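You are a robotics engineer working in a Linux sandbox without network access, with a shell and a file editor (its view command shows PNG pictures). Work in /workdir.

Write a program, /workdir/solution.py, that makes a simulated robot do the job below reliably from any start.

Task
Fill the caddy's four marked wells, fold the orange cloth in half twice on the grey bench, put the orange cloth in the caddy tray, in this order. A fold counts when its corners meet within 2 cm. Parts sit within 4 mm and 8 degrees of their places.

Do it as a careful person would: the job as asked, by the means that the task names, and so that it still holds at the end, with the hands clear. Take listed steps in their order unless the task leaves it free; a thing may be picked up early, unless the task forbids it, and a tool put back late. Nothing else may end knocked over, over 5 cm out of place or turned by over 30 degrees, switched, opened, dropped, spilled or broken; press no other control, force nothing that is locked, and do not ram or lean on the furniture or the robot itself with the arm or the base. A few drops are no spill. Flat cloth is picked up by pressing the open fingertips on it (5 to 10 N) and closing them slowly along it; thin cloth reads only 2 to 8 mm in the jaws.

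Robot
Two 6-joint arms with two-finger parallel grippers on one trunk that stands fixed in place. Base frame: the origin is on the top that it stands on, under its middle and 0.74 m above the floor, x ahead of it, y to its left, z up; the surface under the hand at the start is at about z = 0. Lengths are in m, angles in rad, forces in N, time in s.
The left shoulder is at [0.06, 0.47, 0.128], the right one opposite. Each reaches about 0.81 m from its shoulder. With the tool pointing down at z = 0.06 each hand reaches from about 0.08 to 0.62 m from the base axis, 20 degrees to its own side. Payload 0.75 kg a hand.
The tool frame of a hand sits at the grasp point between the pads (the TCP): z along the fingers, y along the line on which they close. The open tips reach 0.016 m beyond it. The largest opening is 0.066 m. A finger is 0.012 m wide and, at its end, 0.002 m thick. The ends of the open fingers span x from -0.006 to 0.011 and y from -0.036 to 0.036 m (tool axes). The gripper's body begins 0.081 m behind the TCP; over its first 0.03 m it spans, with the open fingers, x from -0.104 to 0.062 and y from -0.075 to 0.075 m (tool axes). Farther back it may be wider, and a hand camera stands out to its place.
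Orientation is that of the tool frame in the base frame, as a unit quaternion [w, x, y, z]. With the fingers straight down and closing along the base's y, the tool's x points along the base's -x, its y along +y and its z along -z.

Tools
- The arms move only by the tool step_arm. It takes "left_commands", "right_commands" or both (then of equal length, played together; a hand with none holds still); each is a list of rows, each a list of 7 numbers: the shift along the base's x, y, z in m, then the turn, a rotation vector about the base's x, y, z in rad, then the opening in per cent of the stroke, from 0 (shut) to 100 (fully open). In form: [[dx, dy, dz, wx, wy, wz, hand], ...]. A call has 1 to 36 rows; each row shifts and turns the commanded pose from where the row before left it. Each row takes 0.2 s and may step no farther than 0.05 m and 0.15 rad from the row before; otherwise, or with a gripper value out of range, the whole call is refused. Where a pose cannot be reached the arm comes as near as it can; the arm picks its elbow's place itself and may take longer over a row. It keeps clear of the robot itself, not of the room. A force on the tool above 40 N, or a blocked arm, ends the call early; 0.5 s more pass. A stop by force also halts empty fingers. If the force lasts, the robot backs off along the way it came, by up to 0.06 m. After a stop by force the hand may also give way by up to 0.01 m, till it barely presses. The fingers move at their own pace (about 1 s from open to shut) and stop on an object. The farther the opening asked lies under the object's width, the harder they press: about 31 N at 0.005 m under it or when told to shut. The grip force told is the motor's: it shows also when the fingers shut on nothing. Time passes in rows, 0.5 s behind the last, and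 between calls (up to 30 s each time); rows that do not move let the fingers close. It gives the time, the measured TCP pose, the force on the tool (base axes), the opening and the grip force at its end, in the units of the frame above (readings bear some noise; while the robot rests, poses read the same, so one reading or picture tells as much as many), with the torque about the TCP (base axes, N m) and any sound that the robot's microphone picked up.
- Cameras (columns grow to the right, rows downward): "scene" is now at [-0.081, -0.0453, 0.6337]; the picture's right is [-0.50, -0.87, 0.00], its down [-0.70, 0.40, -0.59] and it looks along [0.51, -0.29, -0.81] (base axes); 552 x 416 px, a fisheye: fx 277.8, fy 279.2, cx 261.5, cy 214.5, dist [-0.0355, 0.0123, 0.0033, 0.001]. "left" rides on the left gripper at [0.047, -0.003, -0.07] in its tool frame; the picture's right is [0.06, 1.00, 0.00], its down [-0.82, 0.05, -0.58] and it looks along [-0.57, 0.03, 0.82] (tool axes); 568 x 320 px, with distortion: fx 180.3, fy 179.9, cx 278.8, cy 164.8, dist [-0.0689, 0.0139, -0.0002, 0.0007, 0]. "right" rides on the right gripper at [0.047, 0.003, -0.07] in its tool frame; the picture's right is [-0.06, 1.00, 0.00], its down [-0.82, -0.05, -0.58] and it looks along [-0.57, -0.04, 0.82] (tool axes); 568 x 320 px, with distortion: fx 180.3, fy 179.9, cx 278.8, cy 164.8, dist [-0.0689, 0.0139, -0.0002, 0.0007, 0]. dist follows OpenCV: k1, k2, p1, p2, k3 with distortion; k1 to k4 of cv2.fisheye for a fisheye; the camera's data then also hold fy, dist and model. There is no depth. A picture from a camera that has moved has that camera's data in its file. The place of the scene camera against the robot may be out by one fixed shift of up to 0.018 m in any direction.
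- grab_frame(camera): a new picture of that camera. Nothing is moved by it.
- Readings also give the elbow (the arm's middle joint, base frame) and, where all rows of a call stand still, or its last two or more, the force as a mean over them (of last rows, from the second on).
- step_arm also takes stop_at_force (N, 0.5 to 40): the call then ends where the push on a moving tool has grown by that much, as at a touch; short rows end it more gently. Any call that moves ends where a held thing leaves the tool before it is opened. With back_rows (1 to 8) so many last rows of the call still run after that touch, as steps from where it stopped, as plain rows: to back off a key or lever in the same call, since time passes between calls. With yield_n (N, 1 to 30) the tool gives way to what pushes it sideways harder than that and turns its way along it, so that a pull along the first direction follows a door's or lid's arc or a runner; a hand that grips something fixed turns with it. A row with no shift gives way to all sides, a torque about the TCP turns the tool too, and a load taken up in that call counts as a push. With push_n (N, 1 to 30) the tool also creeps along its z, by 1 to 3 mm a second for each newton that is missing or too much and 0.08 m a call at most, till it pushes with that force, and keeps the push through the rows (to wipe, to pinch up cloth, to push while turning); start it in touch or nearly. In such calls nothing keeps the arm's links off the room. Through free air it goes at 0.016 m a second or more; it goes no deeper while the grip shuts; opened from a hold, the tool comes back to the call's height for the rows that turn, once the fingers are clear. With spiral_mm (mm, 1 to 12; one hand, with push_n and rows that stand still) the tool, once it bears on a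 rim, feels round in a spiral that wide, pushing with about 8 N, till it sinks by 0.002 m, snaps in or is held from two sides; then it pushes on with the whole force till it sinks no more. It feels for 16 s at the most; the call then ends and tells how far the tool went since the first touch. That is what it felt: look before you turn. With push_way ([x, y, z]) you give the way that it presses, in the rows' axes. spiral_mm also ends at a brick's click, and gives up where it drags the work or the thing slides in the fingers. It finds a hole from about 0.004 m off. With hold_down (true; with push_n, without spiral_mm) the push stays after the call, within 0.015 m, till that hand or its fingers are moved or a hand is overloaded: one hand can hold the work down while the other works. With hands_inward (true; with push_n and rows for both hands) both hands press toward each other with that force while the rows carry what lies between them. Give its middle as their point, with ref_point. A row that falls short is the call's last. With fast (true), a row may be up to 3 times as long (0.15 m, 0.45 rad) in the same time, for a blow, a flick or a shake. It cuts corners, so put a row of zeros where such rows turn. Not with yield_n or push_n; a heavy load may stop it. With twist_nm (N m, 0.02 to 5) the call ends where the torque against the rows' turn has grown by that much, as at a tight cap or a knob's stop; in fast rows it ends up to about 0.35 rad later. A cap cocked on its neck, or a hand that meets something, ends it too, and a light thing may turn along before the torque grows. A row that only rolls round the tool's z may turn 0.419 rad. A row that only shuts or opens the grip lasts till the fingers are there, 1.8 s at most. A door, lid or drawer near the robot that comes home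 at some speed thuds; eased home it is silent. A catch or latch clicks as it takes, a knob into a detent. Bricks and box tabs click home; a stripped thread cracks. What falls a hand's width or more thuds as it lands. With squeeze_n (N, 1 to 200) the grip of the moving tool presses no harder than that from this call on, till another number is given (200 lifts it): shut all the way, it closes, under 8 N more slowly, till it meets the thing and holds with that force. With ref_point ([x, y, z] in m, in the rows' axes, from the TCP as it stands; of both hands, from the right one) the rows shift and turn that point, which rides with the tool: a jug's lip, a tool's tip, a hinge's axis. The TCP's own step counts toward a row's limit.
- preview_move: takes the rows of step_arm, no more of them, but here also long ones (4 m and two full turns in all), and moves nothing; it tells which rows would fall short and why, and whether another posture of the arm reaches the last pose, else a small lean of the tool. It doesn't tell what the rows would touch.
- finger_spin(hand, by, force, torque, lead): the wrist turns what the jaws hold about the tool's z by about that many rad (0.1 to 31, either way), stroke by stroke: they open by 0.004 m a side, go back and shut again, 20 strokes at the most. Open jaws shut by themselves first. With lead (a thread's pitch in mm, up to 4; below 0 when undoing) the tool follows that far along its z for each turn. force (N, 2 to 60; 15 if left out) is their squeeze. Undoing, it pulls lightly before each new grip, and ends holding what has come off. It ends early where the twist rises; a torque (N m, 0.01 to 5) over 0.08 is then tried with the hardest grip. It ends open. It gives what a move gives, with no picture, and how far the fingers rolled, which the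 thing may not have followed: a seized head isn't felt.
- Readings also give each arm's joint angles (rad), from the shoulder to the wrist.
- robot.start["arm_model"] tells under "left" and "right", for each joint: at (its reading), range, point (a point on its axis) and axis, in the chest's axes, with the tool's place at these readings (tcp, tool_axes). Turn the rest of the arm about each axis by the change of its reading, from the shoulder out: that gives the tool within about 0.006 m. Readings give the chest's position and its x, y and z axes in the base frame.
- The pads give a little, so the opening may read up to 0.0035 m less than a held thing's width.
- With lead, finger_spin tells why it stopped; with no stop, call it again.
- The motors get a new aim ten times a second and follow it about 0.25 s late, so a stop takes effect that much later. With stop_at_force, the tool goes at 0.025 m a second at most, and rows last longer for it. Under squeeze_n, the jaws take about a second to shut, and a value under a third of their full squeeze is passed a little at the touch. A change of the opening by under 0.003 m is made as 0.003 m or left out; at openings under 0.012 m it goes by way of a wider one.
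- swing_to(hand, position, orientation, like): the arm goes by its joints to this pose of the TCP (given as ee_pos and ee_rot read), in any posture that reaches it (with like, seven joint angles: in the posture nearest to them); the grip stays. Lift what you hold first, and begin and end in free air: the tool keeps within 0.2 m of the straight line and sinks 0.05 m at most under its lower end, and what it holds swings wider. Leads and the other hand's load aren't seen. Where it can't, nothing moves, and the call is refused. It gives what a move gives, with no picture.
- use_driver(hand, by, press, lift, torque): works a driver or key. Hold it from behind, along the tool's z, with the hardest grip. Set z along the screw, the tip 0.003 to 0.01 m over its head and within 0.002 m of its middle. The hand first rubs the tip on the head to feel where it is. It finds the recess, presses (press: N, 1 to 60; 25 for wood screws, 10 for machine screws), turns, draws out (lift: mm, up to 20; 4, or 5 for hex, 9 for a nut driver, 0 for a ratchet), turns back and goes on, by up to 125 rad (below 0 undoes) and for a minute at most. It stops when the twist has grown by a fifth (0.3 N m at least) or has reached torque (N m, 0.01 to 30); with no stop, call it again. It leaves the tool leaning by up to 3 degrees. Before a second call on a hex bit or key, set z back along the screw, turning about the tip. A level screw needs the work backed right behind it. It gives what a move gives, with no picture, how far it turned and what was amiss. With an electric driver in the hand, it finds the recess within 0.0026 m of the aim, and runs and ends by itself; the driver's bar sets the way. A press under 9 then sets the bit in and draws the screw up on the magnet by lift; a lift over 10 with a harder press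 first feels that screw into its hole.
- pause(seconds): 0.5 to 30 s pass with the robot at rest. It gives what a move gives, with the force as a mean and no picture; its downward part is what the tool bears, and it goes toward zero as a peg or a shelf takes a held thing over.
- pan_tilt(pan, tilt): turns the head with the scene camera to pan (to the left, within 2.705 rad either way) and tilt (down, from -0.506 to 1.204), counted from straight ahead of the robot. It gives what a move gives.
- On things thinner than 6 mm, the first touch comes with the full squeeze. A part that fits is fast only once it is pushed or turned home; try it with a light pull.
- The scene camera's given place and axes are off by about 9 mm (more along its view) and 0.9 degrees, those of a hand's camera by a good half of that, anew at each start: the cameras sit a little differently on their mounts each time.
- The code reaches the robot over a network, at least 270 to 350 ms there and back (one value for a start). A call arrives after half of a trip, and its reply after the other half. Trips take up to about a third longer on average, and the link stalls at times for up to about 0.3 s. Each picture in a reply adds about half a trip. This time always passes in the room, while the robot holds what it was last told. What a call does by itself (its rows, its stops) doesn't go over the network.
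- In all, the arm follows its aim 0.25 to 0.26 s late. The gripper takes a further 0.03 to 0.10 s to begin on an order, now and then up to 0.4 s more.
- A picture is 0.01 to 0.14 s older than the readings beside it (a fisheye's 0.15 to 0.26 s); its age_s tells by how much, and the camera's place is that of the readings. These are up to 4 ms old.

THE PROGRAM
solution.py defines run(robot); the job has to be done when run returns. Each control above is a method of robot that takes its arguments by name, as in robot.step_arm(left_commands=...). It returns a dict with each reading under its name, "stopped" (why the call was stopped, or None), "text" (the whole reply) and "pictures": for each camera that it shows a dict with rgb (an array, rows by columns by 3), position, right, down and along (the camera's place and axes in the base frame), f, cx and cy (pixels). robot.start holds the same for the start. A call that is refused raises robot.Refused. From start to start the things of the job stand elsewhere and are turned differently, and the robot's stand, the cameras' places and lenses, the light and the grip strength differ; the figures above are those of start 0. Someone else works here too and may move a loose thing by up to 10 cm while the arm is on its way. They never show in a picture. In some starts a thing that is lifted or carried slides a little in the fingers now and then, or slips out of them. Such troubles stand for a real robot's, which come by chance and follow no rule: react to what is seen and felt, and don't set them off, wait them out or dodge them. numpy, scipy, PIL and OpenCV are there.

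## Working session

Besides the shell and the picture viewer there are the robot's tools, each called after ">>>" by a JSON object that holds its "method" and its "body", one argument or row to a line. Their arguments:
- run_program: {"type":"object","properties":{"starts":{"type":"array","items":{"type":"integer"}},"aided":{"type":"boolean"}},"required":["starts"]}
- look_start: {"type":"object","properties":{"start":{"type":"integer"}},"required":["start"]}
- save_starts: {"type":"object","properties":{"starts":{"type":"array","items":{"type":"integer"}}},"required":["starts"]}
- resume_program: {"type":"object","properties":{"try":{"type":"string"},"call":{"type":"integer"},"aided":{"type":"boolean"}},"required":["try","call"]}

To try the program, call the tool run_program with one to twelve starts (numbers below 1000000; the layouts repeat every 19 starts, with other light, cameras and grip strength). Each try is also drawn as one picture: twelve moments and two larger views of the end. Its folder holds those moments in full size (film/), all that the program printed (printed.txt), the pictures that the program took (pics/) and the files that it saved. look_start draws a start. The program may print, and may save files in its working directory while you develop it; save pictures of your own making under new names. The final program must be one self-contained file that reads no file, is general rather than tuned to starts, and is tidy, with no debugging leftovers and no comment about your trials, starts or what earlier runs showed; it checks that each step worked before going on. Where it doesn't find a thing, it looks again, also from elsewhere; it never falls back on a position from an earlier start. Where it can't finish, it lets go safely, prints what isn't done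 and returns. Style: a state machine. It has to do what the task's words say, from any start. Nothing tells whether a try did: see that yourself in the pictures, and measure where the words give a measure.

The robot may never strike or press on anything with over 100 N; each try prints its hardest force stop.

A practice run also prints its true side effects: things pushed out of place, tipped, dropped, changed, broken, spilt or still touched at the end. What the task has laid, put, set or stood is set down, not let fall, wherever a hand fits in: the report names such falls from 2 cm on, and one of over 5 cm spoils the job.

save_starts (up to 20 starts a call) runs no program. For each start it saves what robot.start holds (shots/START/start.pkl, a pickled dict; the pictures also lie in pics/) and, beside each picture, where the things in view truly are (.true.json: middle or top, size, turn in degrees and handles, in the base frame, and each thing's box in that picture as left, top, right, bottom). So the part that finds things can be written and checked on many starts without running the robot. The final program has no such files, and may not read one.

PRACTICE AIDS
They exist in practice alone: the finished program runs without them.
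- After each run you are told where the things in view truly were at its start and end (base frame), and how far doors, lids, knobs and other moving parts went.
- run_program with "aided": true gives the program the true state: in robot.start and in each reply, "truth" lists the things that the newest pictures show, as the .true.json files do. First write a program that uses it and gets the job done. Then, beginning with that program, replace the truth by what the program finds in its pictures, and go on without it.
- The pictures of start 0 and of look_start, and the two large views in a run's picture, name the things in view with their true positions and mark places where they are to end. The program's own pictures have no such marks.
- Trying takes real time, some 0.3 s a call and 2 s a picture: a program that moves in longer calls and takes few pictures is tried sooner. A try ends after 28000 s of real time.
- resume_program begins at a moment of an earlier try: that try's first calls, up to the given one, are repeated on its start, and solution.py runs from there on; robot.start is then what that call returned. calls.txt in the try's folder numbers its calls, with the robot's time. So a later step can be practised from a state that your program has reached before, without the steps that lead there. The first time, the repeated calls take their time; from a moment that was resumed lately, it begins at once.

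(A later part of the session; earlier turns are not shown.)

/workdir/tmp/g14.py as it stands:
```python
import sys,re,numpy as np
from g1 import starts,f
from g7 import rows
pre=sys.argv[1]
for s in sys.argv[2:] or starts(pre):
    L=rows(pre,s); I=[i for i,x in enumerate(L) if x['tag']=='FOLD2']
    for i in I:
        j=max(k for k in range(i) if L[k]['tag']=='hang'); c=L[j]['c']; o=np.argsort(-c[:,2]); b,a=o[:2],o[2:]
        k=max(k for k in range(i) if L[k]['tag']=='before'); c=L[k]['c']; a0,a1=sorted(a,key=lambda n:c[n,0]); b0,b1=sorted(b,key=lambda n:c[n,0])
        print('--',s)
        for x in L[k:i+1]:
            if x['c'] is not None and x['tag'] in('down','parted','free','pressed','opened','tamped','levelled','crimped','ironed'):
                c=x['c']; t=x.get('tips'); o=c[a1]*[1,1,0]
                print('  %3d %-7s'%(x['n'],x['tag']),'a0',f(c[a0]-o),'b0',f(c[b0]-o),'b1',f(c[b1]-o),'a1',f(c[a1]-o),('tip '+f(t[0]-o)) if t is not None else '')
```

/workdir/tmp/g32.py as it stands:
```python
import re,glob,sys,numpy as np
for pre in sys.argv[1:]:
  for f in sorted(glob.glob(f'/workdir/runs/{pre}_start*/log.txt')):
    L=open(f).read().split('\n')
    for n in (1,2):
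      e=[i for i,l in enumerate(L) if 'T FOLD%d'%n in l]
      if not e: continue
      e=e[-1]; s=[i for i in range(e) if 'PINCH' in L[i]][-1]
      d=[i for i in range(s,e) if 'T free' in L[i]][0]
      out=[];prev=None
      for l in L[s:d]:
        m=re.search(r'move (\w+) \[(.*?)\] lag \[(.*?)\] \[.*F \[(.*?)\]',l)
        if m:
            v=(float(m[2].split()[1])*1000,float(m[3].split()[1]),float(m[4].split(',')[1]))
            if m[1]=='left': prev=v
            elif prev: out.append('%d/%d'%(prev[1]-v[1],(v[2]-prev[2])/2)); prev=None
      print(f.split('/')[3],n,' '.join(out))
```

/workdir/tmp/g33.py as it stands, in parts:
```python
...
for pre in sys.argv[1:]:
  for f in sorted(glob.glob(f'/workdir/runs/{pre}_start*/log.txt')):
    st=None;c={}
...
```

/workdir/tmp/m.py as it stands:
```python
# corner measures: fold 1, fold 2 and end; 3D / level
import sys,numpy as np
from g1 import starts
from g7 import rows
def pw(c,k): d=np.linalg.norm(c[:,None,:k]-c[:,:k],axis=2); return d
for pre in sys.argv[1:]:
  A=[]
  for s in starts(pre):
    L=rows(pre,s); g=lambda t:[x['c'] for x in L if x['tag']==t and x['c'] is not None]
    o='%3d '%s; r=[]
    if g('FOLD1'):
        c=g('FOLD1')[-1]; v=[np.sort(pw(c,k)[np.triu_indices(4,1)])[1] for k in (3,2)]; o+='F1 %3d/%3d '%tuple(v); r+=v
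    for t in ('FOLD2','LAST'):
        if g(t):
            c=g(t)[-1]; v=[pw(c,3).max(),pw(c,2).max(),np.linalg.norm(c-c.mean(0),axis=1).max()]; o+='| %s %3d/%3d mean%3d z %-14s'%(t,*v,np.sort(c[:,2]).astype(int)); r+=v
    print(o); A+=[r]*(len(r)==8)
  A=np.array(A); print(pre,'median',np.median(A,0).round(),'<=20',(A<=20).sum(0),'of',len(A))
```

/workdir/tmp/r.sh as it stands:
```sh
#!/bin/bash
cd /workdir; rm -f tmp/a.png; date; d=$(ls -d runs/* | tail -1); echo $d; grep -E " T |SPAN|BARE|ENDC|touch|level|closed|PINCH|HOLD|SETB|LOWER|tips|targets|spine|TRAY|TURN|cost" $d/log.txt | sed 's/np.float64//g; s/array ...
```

```bash
cd /workdir/tmp; python m.py 086; python g7.py 086 | grep -E "^--|short|down|free|FOLD1" | cut -c1-150; python g32.py 086 | grep " 1 "
```

```text
 57 F1  22/ 22 | FOLD2  33/ 29 mean 17 z [ 1  1  9 16] | LAST  39/ 36 mean 22 z [ 5  6 20 21] 
 66 F1  17/ 14 | FOLD2  20/ 20 mean 11 z [ 1  3  7 11] | LAST  20/ 20 mean 11 z [ 1  3  7 11] 
 69 F1  51/ 50 | FOLD2  87/ 87 mean 54 z [ 2  9 11 17] | LAST  89/ 88 mean 57 z [ 5 18 18 26] 
 74 F1  20/ 19 | FOLD2  39/ 30 mean 27 z [ 1  3  3 27] | LAST  39/ 38 mean 28 z [ 5  5 14 23] 
 77 F1  30/ 30 | FOLD2  26/ 25 mean 14 z [1 2 7 9]     | LAST  22/ 20 mean 13 z [ 5  7 14 18] 
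 79 F1  20/ 20 | FOLD2  39/ 37 mean 22 z [ 1  2 16 19] | LAST  36/ 31 mean 19 z [ 5  6 11 25] 
 80 | LAST 178/177 mean 96 z [ 1  1 22 37] 
 82 F1  10/  9 | FOLD2  37/ 37 mean 24 z [1 1 3 6]     | LAST  34/ 34 mean 22 z [ 6  6  7 12] 
 84 F1  13/ 13 | FOLD2  23/ 23 mean 15 z [1 1 5 9]     | LAST  37/ 37 mean 21 z [ 5  6 14 17] 
 86 | LAST 353/353 mean184 z [ 1  1  9 16] 
 89 F1  39/ 39 | FOLD2  51/ 51 mean 33 z [1 4 5 6]     | LAST  47/ 47 mean 30 z [ 5  7  9 10] 
 94 F1  14/ 12 | FOLD2  21/ 21 mean 13 z [ 1  1  6 13] | LAST  15/ 11 mean  9 z [ 5 10 15 18] 
086 median [21. 20. 35. 30. 20. 37. 36. 22.] <=20 [4 5 0 1 5 1 2 4] of 10
-- 57 sense 1 PINCH 235 [23, 10] ['0.88', '0.94'] yaw 1
  242 short  up-lo (142 -19 103) (144  -9  96) lo moved (  0   0   0) (  0   0   0) tip-lo (142 -25  91)(145   6  96)
  252 down   up-lo ( 15 -14  19) ( 27  -8  14) lo moved ( -8  -1   0) (  0   0   0) tip-lo ( 24 -21  11)( 22  11  16)
  254 free   up-lo ( -1 -16   2) ( 17  -5   1) lo moved ( -8   0   0) ( -1   0   0) 
  261 FOLD1  up-lo (-15 -17  -2) ( 16  -5   1) lo moved ( -7   1  -1) (  1   0   0) 
-- 66 sense 1 PINCH 202 [24, 26] ['0.53', '0.68'] yaw 6
  317 short  up-lo (126 -32 117) (119 -36  80) lo moved (  0   0   0) (  0   0   0) tip-lo (128 -49  99)(114  -1  66)
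  329 down   up-lo ( 30  -7  24) ( 10 -10  16) lo moved (-33   6   0) (-11   5  -6) tip-lo ( 43 -29  15)( 19  26   0)
  331 free   up-lo ( 13 -10  11) (  2  -5   1) lo moved (-34   5   0) (-20  -2 -10) 
  338 FOLD1  up-lo (  9 -11  11) (  3   0   6) lo moved (-37   4   0) (-25 -11 -23) 
-- 69 sense 1 PINCH 235 [18, 27] ['0.9', '0.95'] yaw 12
  266 short  up-lo (141 -41  97) (128 -26  65) lo moved (  0   0   0) (  0   0   0) tip-lo (142 -53  99)(134  -9  78)
  277 down   up-lo ( 41   8   6) (  6  14   9) lo moved (-24   3   0) (  8  -2  -1) tip-lo ( 36 -23  16)(  7  27   6)
  279 free   up-lo ( 20   8  18) (-37  21  -7) lo moved (-29   2   0) (  9  -2  -1) 
  286 FOLD1  up-lo ( 15  10  17) (-45  24  -6) lo moved (-31   7   0) ( 10   1  -2) 
-- 74 sense 1 PINCH 219 [23, 26] ['0.54', '0.67'] yaw 2
  258 short  up-lo (111 -29  89) (116 -21 120) lo moved (  0   0   0) (  0   0   0) tip-lo (110 -45  91)(119  -1 107)
  269 down   up-lo ( 13 -17   7) (  6  -4  21) lo moved (-13   2   0) (  4   2   0) tip-lo ( 17 -23   8)( 19  14  11)
  271 free   up-lo (  5 -16  -2) ( -5   4  17) lo moved (-14   3  -2) (  2  -1   0) 
  279 FOLD1  up-lo ( -9 -18  -5) (-19   7   5) lo moved (-16   3  -1) (  3  -5   0) 
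-- 77 sense 1 PINCH 207 [23, 24] ['0.47', '0.88'] yaw -3
  237 short  up-lo (130 -14 111) (151 -15  82) lo moved (  0   0   0) (  0   0   0) tip-lo (129 -48  98)(154   5  84)
  248 down   up-lo ( 24  10  27) ( 11   9  12) lo moved ( -5   2   0) (  0   2   0) tip-lo ( 22 -32  14)( 21  25  12)
  250 free   up-lo ( 12   7  13) (-16  20  -4) lo moved ( -8   3   0) (  1   4   0) 
  257 FOLD1  up-lo ( 11   8  10) (-21  22  -5) lo moved (-12   3   0) (  1   1   0) 
-- 79 sense 1 PINCH 226 [24, 19] ['0.89', '0.8'] yaw -4
  218 short  up-lo (146  -2  97) (168   9  85) lo moved (  0   0   0) (  0   0   0) tip-lo (153 -24  97)(169  20  84)
  229 down   up-lo (  7 -12   8) (  8  14  23) lo moved (  0   0   0) ( -5   1   1) tip-lo ( 19 -31  15)( 25  12   9)
  231 free   up-lo (-15  -9   0) (  2   2   3) lo moved ( -1   1   0) ( -4   0   0) 
  238 FOLD1  up-lo (-20  -7   0) (  3   1   4) lo moved ( -1   0   0) ( -2   0  -1) 
-- 82 sense 1 PINCH 230 [24, 13] ['0.82', '0.84'] yaw 0
  206 short  up-lo (142  26  96) (115  26  94) lo moved (  0   0   0) (  0   0   0) tip-lo (150   2  89)(118  46  92)
  218 down   up-lo ( 18   2   1) ( 36   3  12) lo moved (-11  -9   1) (-31 -11   1) tip-lo ( 32 -26   4)( 40  27  15)
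  220 free   up-lo (  3  -4   4) ( 13   5   7) lo moved (-16 -10   0) (-33 -13   0) 
  227 FOLD1  up-lo (  0  -7  -2) (  8   5   4) lo moved (-11  -6  -3) (-38 -12  -3) 
-- 84 sense 1 PINCH 228 [24, 10] ['0.86', '0.94'] yaw 0
  267 short  up-lo (129 -14 118) (130   3  82) lo moved (  0   0   0) (  0   0   0) tip-lo (130 -16  97)(132  16  87)
  278 down   up-lo (  8 -20  30) ( 21  -5  13) lo moved ( -1   0   0) ( -4  -1  -3) tip-lo ( 18 -25  15)( 26   9  18)
  280 free   up-lo (  2 -11   8) ( 10   0   2) lo moved ( -1   1   0) ( -4  -1  -3) 
  288 FOLD1  up-lo ( -6  -4   4) ( 13   1   2) lo moved ( -5  -1   0) ( -1  -1  -3) 
-- 89 sense 1 PINCH 221 [23, 23] ['0.81', '0.95'] yaw 3
  259 short  up-lo (125 -28  90) (137 -24  77) lo moved (  0   0   0) (  0   0   0) tip-lo (133 -53  97)(150  -6  87)
  269 down   up-lo ( 33  -3   3) (  6   4   6) lo moved (-24   2   0) (  5   1   1) tip-lo ( 34 -25  15)( 17  17  10)
  271 free   up-lo ( 36  -2   4) ( -5   3  -2) lo moved (-25   3   0) (  5   0   0) 
  278 FOLD1  up-lo ( 39  -2   3) ( -8   8   1) lo moved (-25   3   0) (  7   2  -1) 
-- 94 sense 1 PINCH 219 [21, 20] ['0.74', '0.94'] yaw -4
  245 short  up-lo (154  23 102) (151  16  90) lo moved (  0   0   0) (  0   0   0) tip-lo (147   0  99)(141  37  89)
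  255 down   up-lo ( 29   7  23) ( 31  -2   9) lo moved (  0   0   0) (-11  -3  -1) tip-lo ( 21 -23  17)( 19  27   6)
  257 free   up-lo (  6   2  20) ( 10   0  11) lo moved ( -1   4   0) (-19  -2  -5) 
  264 FOLD1  up-lo (-12   3   7) (  0  -1   5) lo moved (  1   5   0) (-19  -4  -8) 
086_start57 1 -4/0 -8/11 2/11 0/10 0/12 -2/2 -2/3 7/4
086_start66 1 -2/-4 -5/8 -4/12 -2/6 1/8 0/12 -2/10 -3/7 -3/7 12/6
086_start69 1 -1/-4 -4/10 5/11 -1/-3 0/9 -4/9 -4/2 -4/2 2/2
086_start74 1 -2/-3 -6/11 0/0 2/11 2/-4 0/6 2/2 4/2 1/9
086_start77 1 -4/-4 -6/0 -3/12 3/8 0/12 -4/9 -3/2 -3/4 9/3
086_start79 1 0/-6 -4/7 2/9 -2/10 3/10 -4/2 -4/0 -4/2 0/3
086_start82 1 -7/7 -6/11 -6/14 0/0 3/13 0/13 -3/8 -4/6 -5/5 9/5
086_start84 1 -5/8 -2/-2 1/11 2/10 1/10 -2/5 -1/3 -1/1 2/4
086_start89 1 -3/-6 -9/9 0/12 3/0 5/11 2/6 3/6 5/3
086_start94 1 -7/0 -12/10 -2/13 0/13 -2/12 -6/6 -5/7 12/7
```

```bash
cd /workdir; for f in runs/086_start*/log.txt; do awk -v f=$f '/== STATE/{st=$4} /SETBACK/{print f, st, $0}' $f; done | sed -E 's/runs\///; s/\/log.txt//' | cut -c1-130; for s in 66 86 80; do echo "#### $s"; grep -E "== STATE" runs/086_start$s/log.txt | sed -E 's/== STATE //; s/ [0-9.]+ [a-zA-Z ]+$//' | tail -48 | tr '\n' ';'; echo; done; tail -22 runs/086_start80/log.txt | sed -E 's/np.float64//g' | cut -c1-200
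```

```text
086_start69 lift_strip #320 SETBACK a layer of the cloth has stayed behind
086_start80 carry_part #100 SETBACK stopped in row 12 (right hand): the held thing left the tool; the commanded pose is now the me
086_start82 take_square #313 SETBACK the lower half of the cloth has stayed behind
086_start84 take_square #374 SETBACK the lower half of the cloth has stayed behind
086_start86 lift_cloth #186 SETBACK stopped in row 5 (right hand): the force on the tool passed its limit at 40 N (the readings ar
#### 66
#132 release_part;#134 survey;#137 survey_cloth;#139 judge_open;#139 drag_cloth;#150 survey_cloth;#153 judge_open;#153 drag_cloth;#164 survey_cloth;#167 judge_open;#167 drag_cloth;#179 survey_cloth;#182 judge_open;#182 lift_cloth;#201 spread_cloth;#216 survey_cloth;#219 judge_open;#219 smooth_cloth;#225 survey_cloth;#228 judge_open;#228 smooth_cloth;#234 survey_cloth;#237 judge_open;#237 lift_cloth;#255 lay_half;#262 spread_cloth;#276 survey_cloth;#279 judge_open;#279 smooth_cloth;#285 survey_cloth;#288 judge_open;#288 smooth_cloth;#294 survey_cloth;#297 judge_open;#297 lift_cloth;#315 lay_half;#323 close_fold;#340 survey_cloth;#343 judge_strip;#343 turn_strip;#349 survey_cloth;#352 judge_strip;#352 turn_strip;#358 survey_cloth;#361 judge_strip;#361 lift_strip;#381 raise_strip;#387 close_fold;
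#### 86
#165 survey_cloth;#168 judge_open;#168 drag_cloth;#179 survey_cloth;#182 judge_open;#182 lift_cloth;#186 free_cloth;#187 survey_cloth;#190 judge_open;#190 lift_cloth;#211 spread_cloth;#225 survey_cloth;#228 judge_open;#228 drag_cloth;#239 survey_cloth;#242 judge_open;#242 smooth_cloth;#248 survey_cloth;#251 judge_open;#251 smooth_cloth;#257 survey_cloth;#260 judge_open;#260 lift_cloth;#279 spread_cloth;#293 survey_cloth;#296 judge_open;#296 smooth_cloth;#302 survey_cloth;#305 judge_open;#305 drag_cloth;#313 survey_cloth;#316 judge_open;#316 smooth_cloth;#322 survey_cloth;#325 judge_open;#325 lift_cloth;#346 spread_cloth;#360 survey_cloth;#363 judge_open;#363 drag_cloth;#374 survey_cloth;#377 judge_open;#377 lift_cloth;#397 spread_cloth;#410 survey_cloth;#413 judge_open;#413 lift_cloth;#434 spread_cloth;
#### 80
#0 survey;#3 choose_part;#3 approach_part;#7 grip_part;#10 carry_part;#17 align_part;#21 seat_part;#24 release_part;#26 survey;#29 choose_part;#29 approach_part;#33 grip_part;#36 carry_part;#41 align_part;#53 seat_part;#56 release_part;#58 survey;#61 choose_part;#61 approach_part;#65 grip_part;#68 carry_part;#73 align_part;#82 seat_part;#85 release_part;#87 survey;#90 choose_part;#90 approach_part;#94 grip_part;#97 carry_part;#100 recover;#102 survey;#105 choose_part;
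#98    move right [ 0.1938 -0.0547  0.1102] lag [ -2.   -2.5 -17.7] [-1.7  0.7  0.2] F [-0.4, 1.2, -6.4] 0.036 32.0
#99 see_held 1.44 [16.7 -0.  58.5] -> [20.3  1.6 89.9] [ -9.9  -1.  -56.4]
#100 STOP stopped in row 12 (right hand): the held thing left the tool; the commanded pose is now the measured one
#100 SETBACK stopped in row 12 (right hand): the held thing left the tool; the commanded pose is now the measured one
#100 == STATE recover 189.2 air duster
#101    grip right 0.0 26.3 [ 0.4625 -0.1896  0.1892] [-4.6, -4.4, -3.1]
#102    grip left 0.066 0.0 [0.2176 0.5012 0.254 ] [1.1, 0.2, -0.2]
#102    grip right 0.0446 0.1 [ 0.462  -0.189   0.1892] [2.9, 1.5, 2.3]
#102 == STATE survey 192.4 air duster
#103    move right [ 0.25 -0.47  0.25] lag [4.4 3.  5.9] [-0.7 -0.7  0.1] F [5.7, 0.5, 3.2] 0.0446 0.2
#105 overview caddy 0.5994500637513761
#105 in_well spray bottle 0.839217212349662
#105 in_well lens brush 0.20250176520719507
#105 lying ((0.13810646815668365), Pose(foot=array([0.2925, 0.0615, 0.0115]), axis=array([0.3827, 0.9239, 0.    ])))
#105 locate lens brush 0.12374948668310091 Pose(foot=array([ 0.2791,  0.1303, -0.    ]), axis=array([0., 0., 1.]))
#105 in_well swab tube 0.9365333919321688
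#105 in_well air duster 0.053985204924474305
#105 lying ((0.7545397489444239), Pose(foot=array([ 0.4311, -0.1908,  0.0182]), axis=array([ 0.1305, -0.9914,  0.    ])))
#105 locate air duster 0.7045397489444238 Pose(foot=array([ 0.4311, -0.1908,  0.0182]), axis=array([ 0.1305, -0.9914,  0.    ]))
#105 == STATE choose_part 197.2 air duster
#105 plan air duster inf None None
#105 T LAST 0.3 0.054 [302 259  37] [347 176   1] [317 125  22] [415 273   1] meet [62]
```

```bash
cd /workdir; ls dev; cat dev/build.sh; cd tmp; python g14.py 086 2>&1 | tail -40; python g14.py 085 2>&1 | tail -40
```

```text
build.sh
e1.py
e2.py
lib0.py
p1_base.py
p2_vision.py
p3_arms.py
p4_parts.py
p5_cloth.py
p7_dbg.py
p8_job.py
p9_fold.py
x_air.py
x_c.py
x_cr.py
x_d.py
x_drop.py
x_edge.py
x_fast.py
x_flip.py
x_fold.py
x_iron.py
x_lay.py
x_lev.py
x_mid.py
x_mid2.py
x_one.py
x_one2.py
x_one3.py
x_p2.py
x_pinch.py
x_rel.py
x_res.py
x_scoop.py
x_two.py
#!/bin/bash
# build.sh [final]
cd /workdir
if [ "$1" = final ]; then for f in dev/p[1-9]_*.py; do case $f in *dbg*) continue;; esac; grep -v '  #D$' $f; [ $f != dev/p8_job.py ] && echo; done > solution.py
else for f in dev/p[1-9]_*.py $1; do cat $f; echo; done > solution.py; fi
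python -c "import solution" && wc -l solution.py
-- 82
  271 down    a0 (-18 -12  19) b0 (  0 -20  33) b1 (  1  -3   7) a1 (  0   0   5) tip (-15 -34  15)
  272 parted  a0 (-11  -7  23) b0 ( 11 -20  24) b1 (  0  -2   3) a1 (  0   0   1) 
  273 free    a0 ( -5  -7  21) b0 ( 20 -23   7) b1 (  1  -2   8) a1 (  0   0   5) 
  277 pressed a0 ( -7  -9  20) b0 ( 19 -23   9) b1 (  0  -3   9) a1 (  0   0   5) tip (-37 -35   7)
  278 opened  a0 ( 12 -10   3) b0 ( 21 -25   3) b1 (  1  -2   5) a1 (  0   0   2) tip (-18 -29   8)
  279 tamped  a0 ( 12 -11   0) b0 ( 19 -23   1) b1 ( -1  -2   2) a1 (  0   0   1) tip (-21 -28   6)
  283 levelled a0 ( 11  -9   0) b0 ( 19 -26   1) b1 (  0  -2   2) a1 (  0   0   1) tip (-21 -27   6)
  284 crimped a0 (  4  -7   1) b0 ( 25 -21   1) b1 ( -6 -10   4) a1 (  0   0   1) tip (-11 -25   6)
  286 ironed  a0 (  6  -3   6) b0 ( 20 -27   1) b1 (-10  -4   3) a1 (  0   0   1) 
-- 84
  332 down    a0 (-31  -3  20) b0 (-14  -9  29) b1 ( -3   1   6) a1 (  0   0   1) tip (-24 -22  15)
  333 parted  a0 (-20  -5  33) b0 ( -2  -9  34) b1 ( -2   3   4) a1 (  0   0   1) 
  334 free    a0 (-14  -3  28) b0 ( 15  -4  23) b1 ( -2   4   3) a1 (  0   0   1) 
  338 pressed a0 (-22  -2  29) b0 ( 11  -2  29) b1 ( -3   4   5) a1 (  0   0   1) tip (-49 -12   6)
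  339 opened  a0 (  2  -3  11) b0 ( 19   4  11) b1 ( -3   3   3) a1 (  0   0   1) tip (-26 -16   7)
  340 tamped  a0 (  3  -2   6) b0 ( 19   6   2) b1 ( -2   3   2) a1 (  0   0   1) tip (-26 -16   5)
  344 levelled a0 (  2  -1   4) b0 ( 20   6   2) b1 ( -2   4   2) a1 (  0   0   1) tip (-26 -14   5)
  345 crimped a0 (  2  -1   4) b0 ( 19   2   1) b1 ( -1   5   1) a1 (  0   0   1) tip (-18 -14   5)
  347 ironed  a0 (  5   4   9) b0 ( 20  10   5) b1 ( -3   6   1) a1 (  0   0   1) 
-- 89
  322 down    a0 ( -8 -12  26) b0 ( -9   5  34) b1 (  4 -39   7) a1 (  0   0   2) tip (-11 -28  16)
  323 parted  a0 ( -2   5  25) b0 ( -5  16  29) b1 (  2 -37  10) a1 (  0   0   3) 
  324 free    a0 (  3  -1  24) b0 (  3  14   5) b1 (  8 -44   5) a1 (  0   0   1) 
  328 pressed a0 (-14 -14  41) b0 (  7   4   3) b1 (  9 -45   5) a1 (  0   0   1) tip (-36 -38   8)
  329 opened  a0 ( 12  -6   7) b0 ( 10   4   9) b1 ( 11 -45   2) a1 (  0   0   1) tip (-15 -34   9)
  330 tamped  a0 ( 13  -9  10) b0 (  9   4  11) b1 ( 11 -45   2) a1 (  0   0   2) tip (-15 -34   8)
  334 levelled a0 ( 13  -8   9) b0 ( 10   4  11) b1 ( 10 -45   2) a1 (  0   0   2) tip (-15 -33   8)
  335 crimped a0 (  4 -14   8) b0 (  6   4   4) b1 ( 13 -43   2) a1 (  0   0   1) tip (-16 -33   7)
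  337 ironed  a0 ( -7  -9   5) b0 (  3   7   6) b1 ( 11 -44   4) a1 (  0   0   1) 
-- 94
  318 down    a0 (-37   8  16) b0 (-34   5  20) b1 (  3  12   7) a1 (  0   0   1) tip (-36 -12  16)
  319 parted  a0 (-34  11  23) b0 (-18   3  30) b1 (  4  12   5) a1 (  0   0   1) 
  320 free    a0 (-26  13  21) b0 ( -8   7  19) b1 (  4  13   3) a1 (  0   0   1) 
  324 pressed a0 (-27  13  20) b0 ( -9   7  18) b1 (  3  13   2) a1 (  0   0   1) tip (-58  -4   6)
  325 opened  a0 ( -6  11   6) b0 (  1   6   9) b1 (  4  12   1) a1 (  0   0   1) tip (-37  -7   8)
  326 tamped  a0 ( -6  11   5) b0 (  2   6   3) b1 (  3  13   1) a1 (  0   0   0) tip (-36  -6   5)
  330 levelled a0 ( -7  11   3) b0 (  2   5   2) b1 (  3  12   1) a1 (  0   0   0) tip (-36  -6   5)
  331 crimped a0 (-13  12   3) b0 (  0   6  11) b1 (  5  12   2) a1 (  0   0   1) tip (-30  -6   5)
  333 ironed  a0 (-15  15   6) b0 (  0   7  13) b1 (  3  12   1) a1 (  0   0   1) 
-- 66
  346 down    a0 (-31 -21  20) b0 (-31 -16  24) b1 (-17  -9  15) a1 (  0   0   1) tip (-33 -34  15)
  347 parted  a0 (-22 -15  19) b0 (-23 -11  32) b1 (-17 -10  10) a1 (  0   0   1) 
  348 free    a0 (-18 -15  19) b0 (-15  -7  31) b1 (-19  -2  15) a1 (  0   0   1) 
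  352 pressed a0 (-14 -16  17) b0 (-15  -7  30) b1 (-19  -2  15) a1 (  0   0   1) tip (-53 -37   6)
  353 opened  a0 ( -8 -17   6) b0 ( -2  -2  17) b1 (-20   0  14) a1 (  0   0   1) tip (-33 -31   7)
  354 tamped  a0 ( -7 -16   2) b0 (  5   0   7) b1 (-20   3  14) a1 (  0   0   1) tip (-32 -29   5)
  358 levelled a0 ( -9 -16   3) b0 (  4   0   6) b1 (-24  10   1) a1 (  0   0   1) tip (-34 -27   5)
  359 crimped a0 ( -8 -16   3) b0 (  5   1   3) b1 (-23   4   4) a1 (  0   0   1) tip (-22 -24   5)
  361 ironed  a0 (-17  -6   9) b0 (  5   1   6) b1 (-21   9   1) a1 (  0   0   1) 
-- 68
  420 down    a0 (-32  -2  14) b0 (-21   5  30) b1 ( -3   3   2) a1 (  0   0   1) tip (-24 -23  17)
  421 parted  a0 (-39  -1  30) b0 (-18   9  29) b1 ( -3   3   4) a1 (  0   0   1) 
  422 free    a0 (-18   6  22) b0 (-11  15   7) b1 ( -3   4   1) a1 (  0   0   1) 
  426 pressed a0 (-18   6  22) b0 (-12  15   8) b1 ( -4   4   2) a1 (  0   0   1) tip (-56 -21  10)
  427 opened  a0 (-12   9  14) b0 (-11  15   7) b1 ( -4   4   1) a1 (  0   0   1) tip (-34 -20  12)
  428 tamped  a0 (-12  10   8) b0 (-11  15   8) b1 ( -4   4   2) a1 (  0   0   1) tip (-35 -20  10)
  432 levelled a0 (-13  12   8) b0 (-10  15   8) b1 ( -3   4   2) a1 (  0   0   1) tip (-35 -18  10)
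  433 crimped a0 (-20   9   8) b0 (-11  14   8) b1 ( -3   4   3) a1 (  0   0   1) tip (-23 -20  10)
  435 ironed  a0 (-20  14  13) b0 (-10  17   6) b1 ( -3   4   1) a1 (  0   0   1) 
-- 71
  339 down    a0 (-31  -3  14) b0 (-13  -9  26) b1 ( -2  -6   5) a1 (  0   0   5) tip (-19 -29  16)
  340 parted  a0 (-30  -3  23) b0 ( -9  -4  24) b1 ( -3  -7   5) a1 (  0   0   4) 
  341 free    a0 (-22  -9  24) b0 ( -4  -6  18) b1 ( -2  -6   6) a1 (  0   0   5) 
  345 pressed a0 (-22  -9  24) b0 ( -3  -6  17) b1 ( -2  -6   5) a1 (  0   0   5) tip (-52 -31  11)
  346 opened  a0 ( -3  -6  10) b0 (  0  -5   6) b1 ( -2  -7   4) a1 (  0   0   4) tip (-30 -31  13)
  347 tamped  a0 ( -2  -6   6) b0 (  1  -5   3) b1 ( -1  -7   2) a1 (  0   0   1) tip (-28 -31  11)
  351 levelled a0 ( -3  -5   6) b0 (  0  -5   3) b1 ( -2  -6   2) a1 (  0   0   1) tip (-28 -30  11)
  352 crimped a0 (-10  -9   6) b0 ( -1  -6   4) b1 ( -2  -7   2) a1 (  0   0   1) tip (-30 -31  11)
  354 ironed  a0 ( -9  -5  12) b0 (  1  -5   6) b1 ( -2  -7   4) a1 (  0   0   4) 
-- 72
  304 down    a0 (-22   0  30) b0 (-15  13  38) b1 ( -8  22   7) a1 (  0   0   6) tip (-34 -14  15)
  305 parted  a0 (-16   7  27) b0 (-13  19  25) b1 ( -8  22  10) a1 (  0   0   7) 
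  306 free    a0 (-11   7  22) b0 ( -9  25   6) b1 ( -8  22   3) a1 (  0   0   5) 
  310 pressed a0 (-10   6  22) b0 ( -9  25   6) b1 ( -7  22   3) a1 (  0   0   5) tip (-58 -18   5)
  311 opened  a0 ( -5   9   5) b0 ( -9  25   3) b1 ( -8  21   1) a1 (  0   0   3) tip (-38 -13   6)
  312 tamped  a0 ( -5  10   2) b0 ( -9  25   4) b1 ( -8  22   1) a1 (  0   0   0) tip (-38 -11   4)
  316 levelled a0 ( -4  10   2) b0 ( -8  25   4) b1 ( -7  22   1) a1 (  0   0   0) tip (-37 -11   4)
  317 crimped a0 ( -7   9   2) b0 (-12  18  12) b1 (-11  20   0) a1 (  0   0   0) tip (-27 -10   4)
  319 ironed  a0 ( -6  14   9) b0 (-10  25   8) b1 ( -9  23   1) a1 (  0   0   3) 
```

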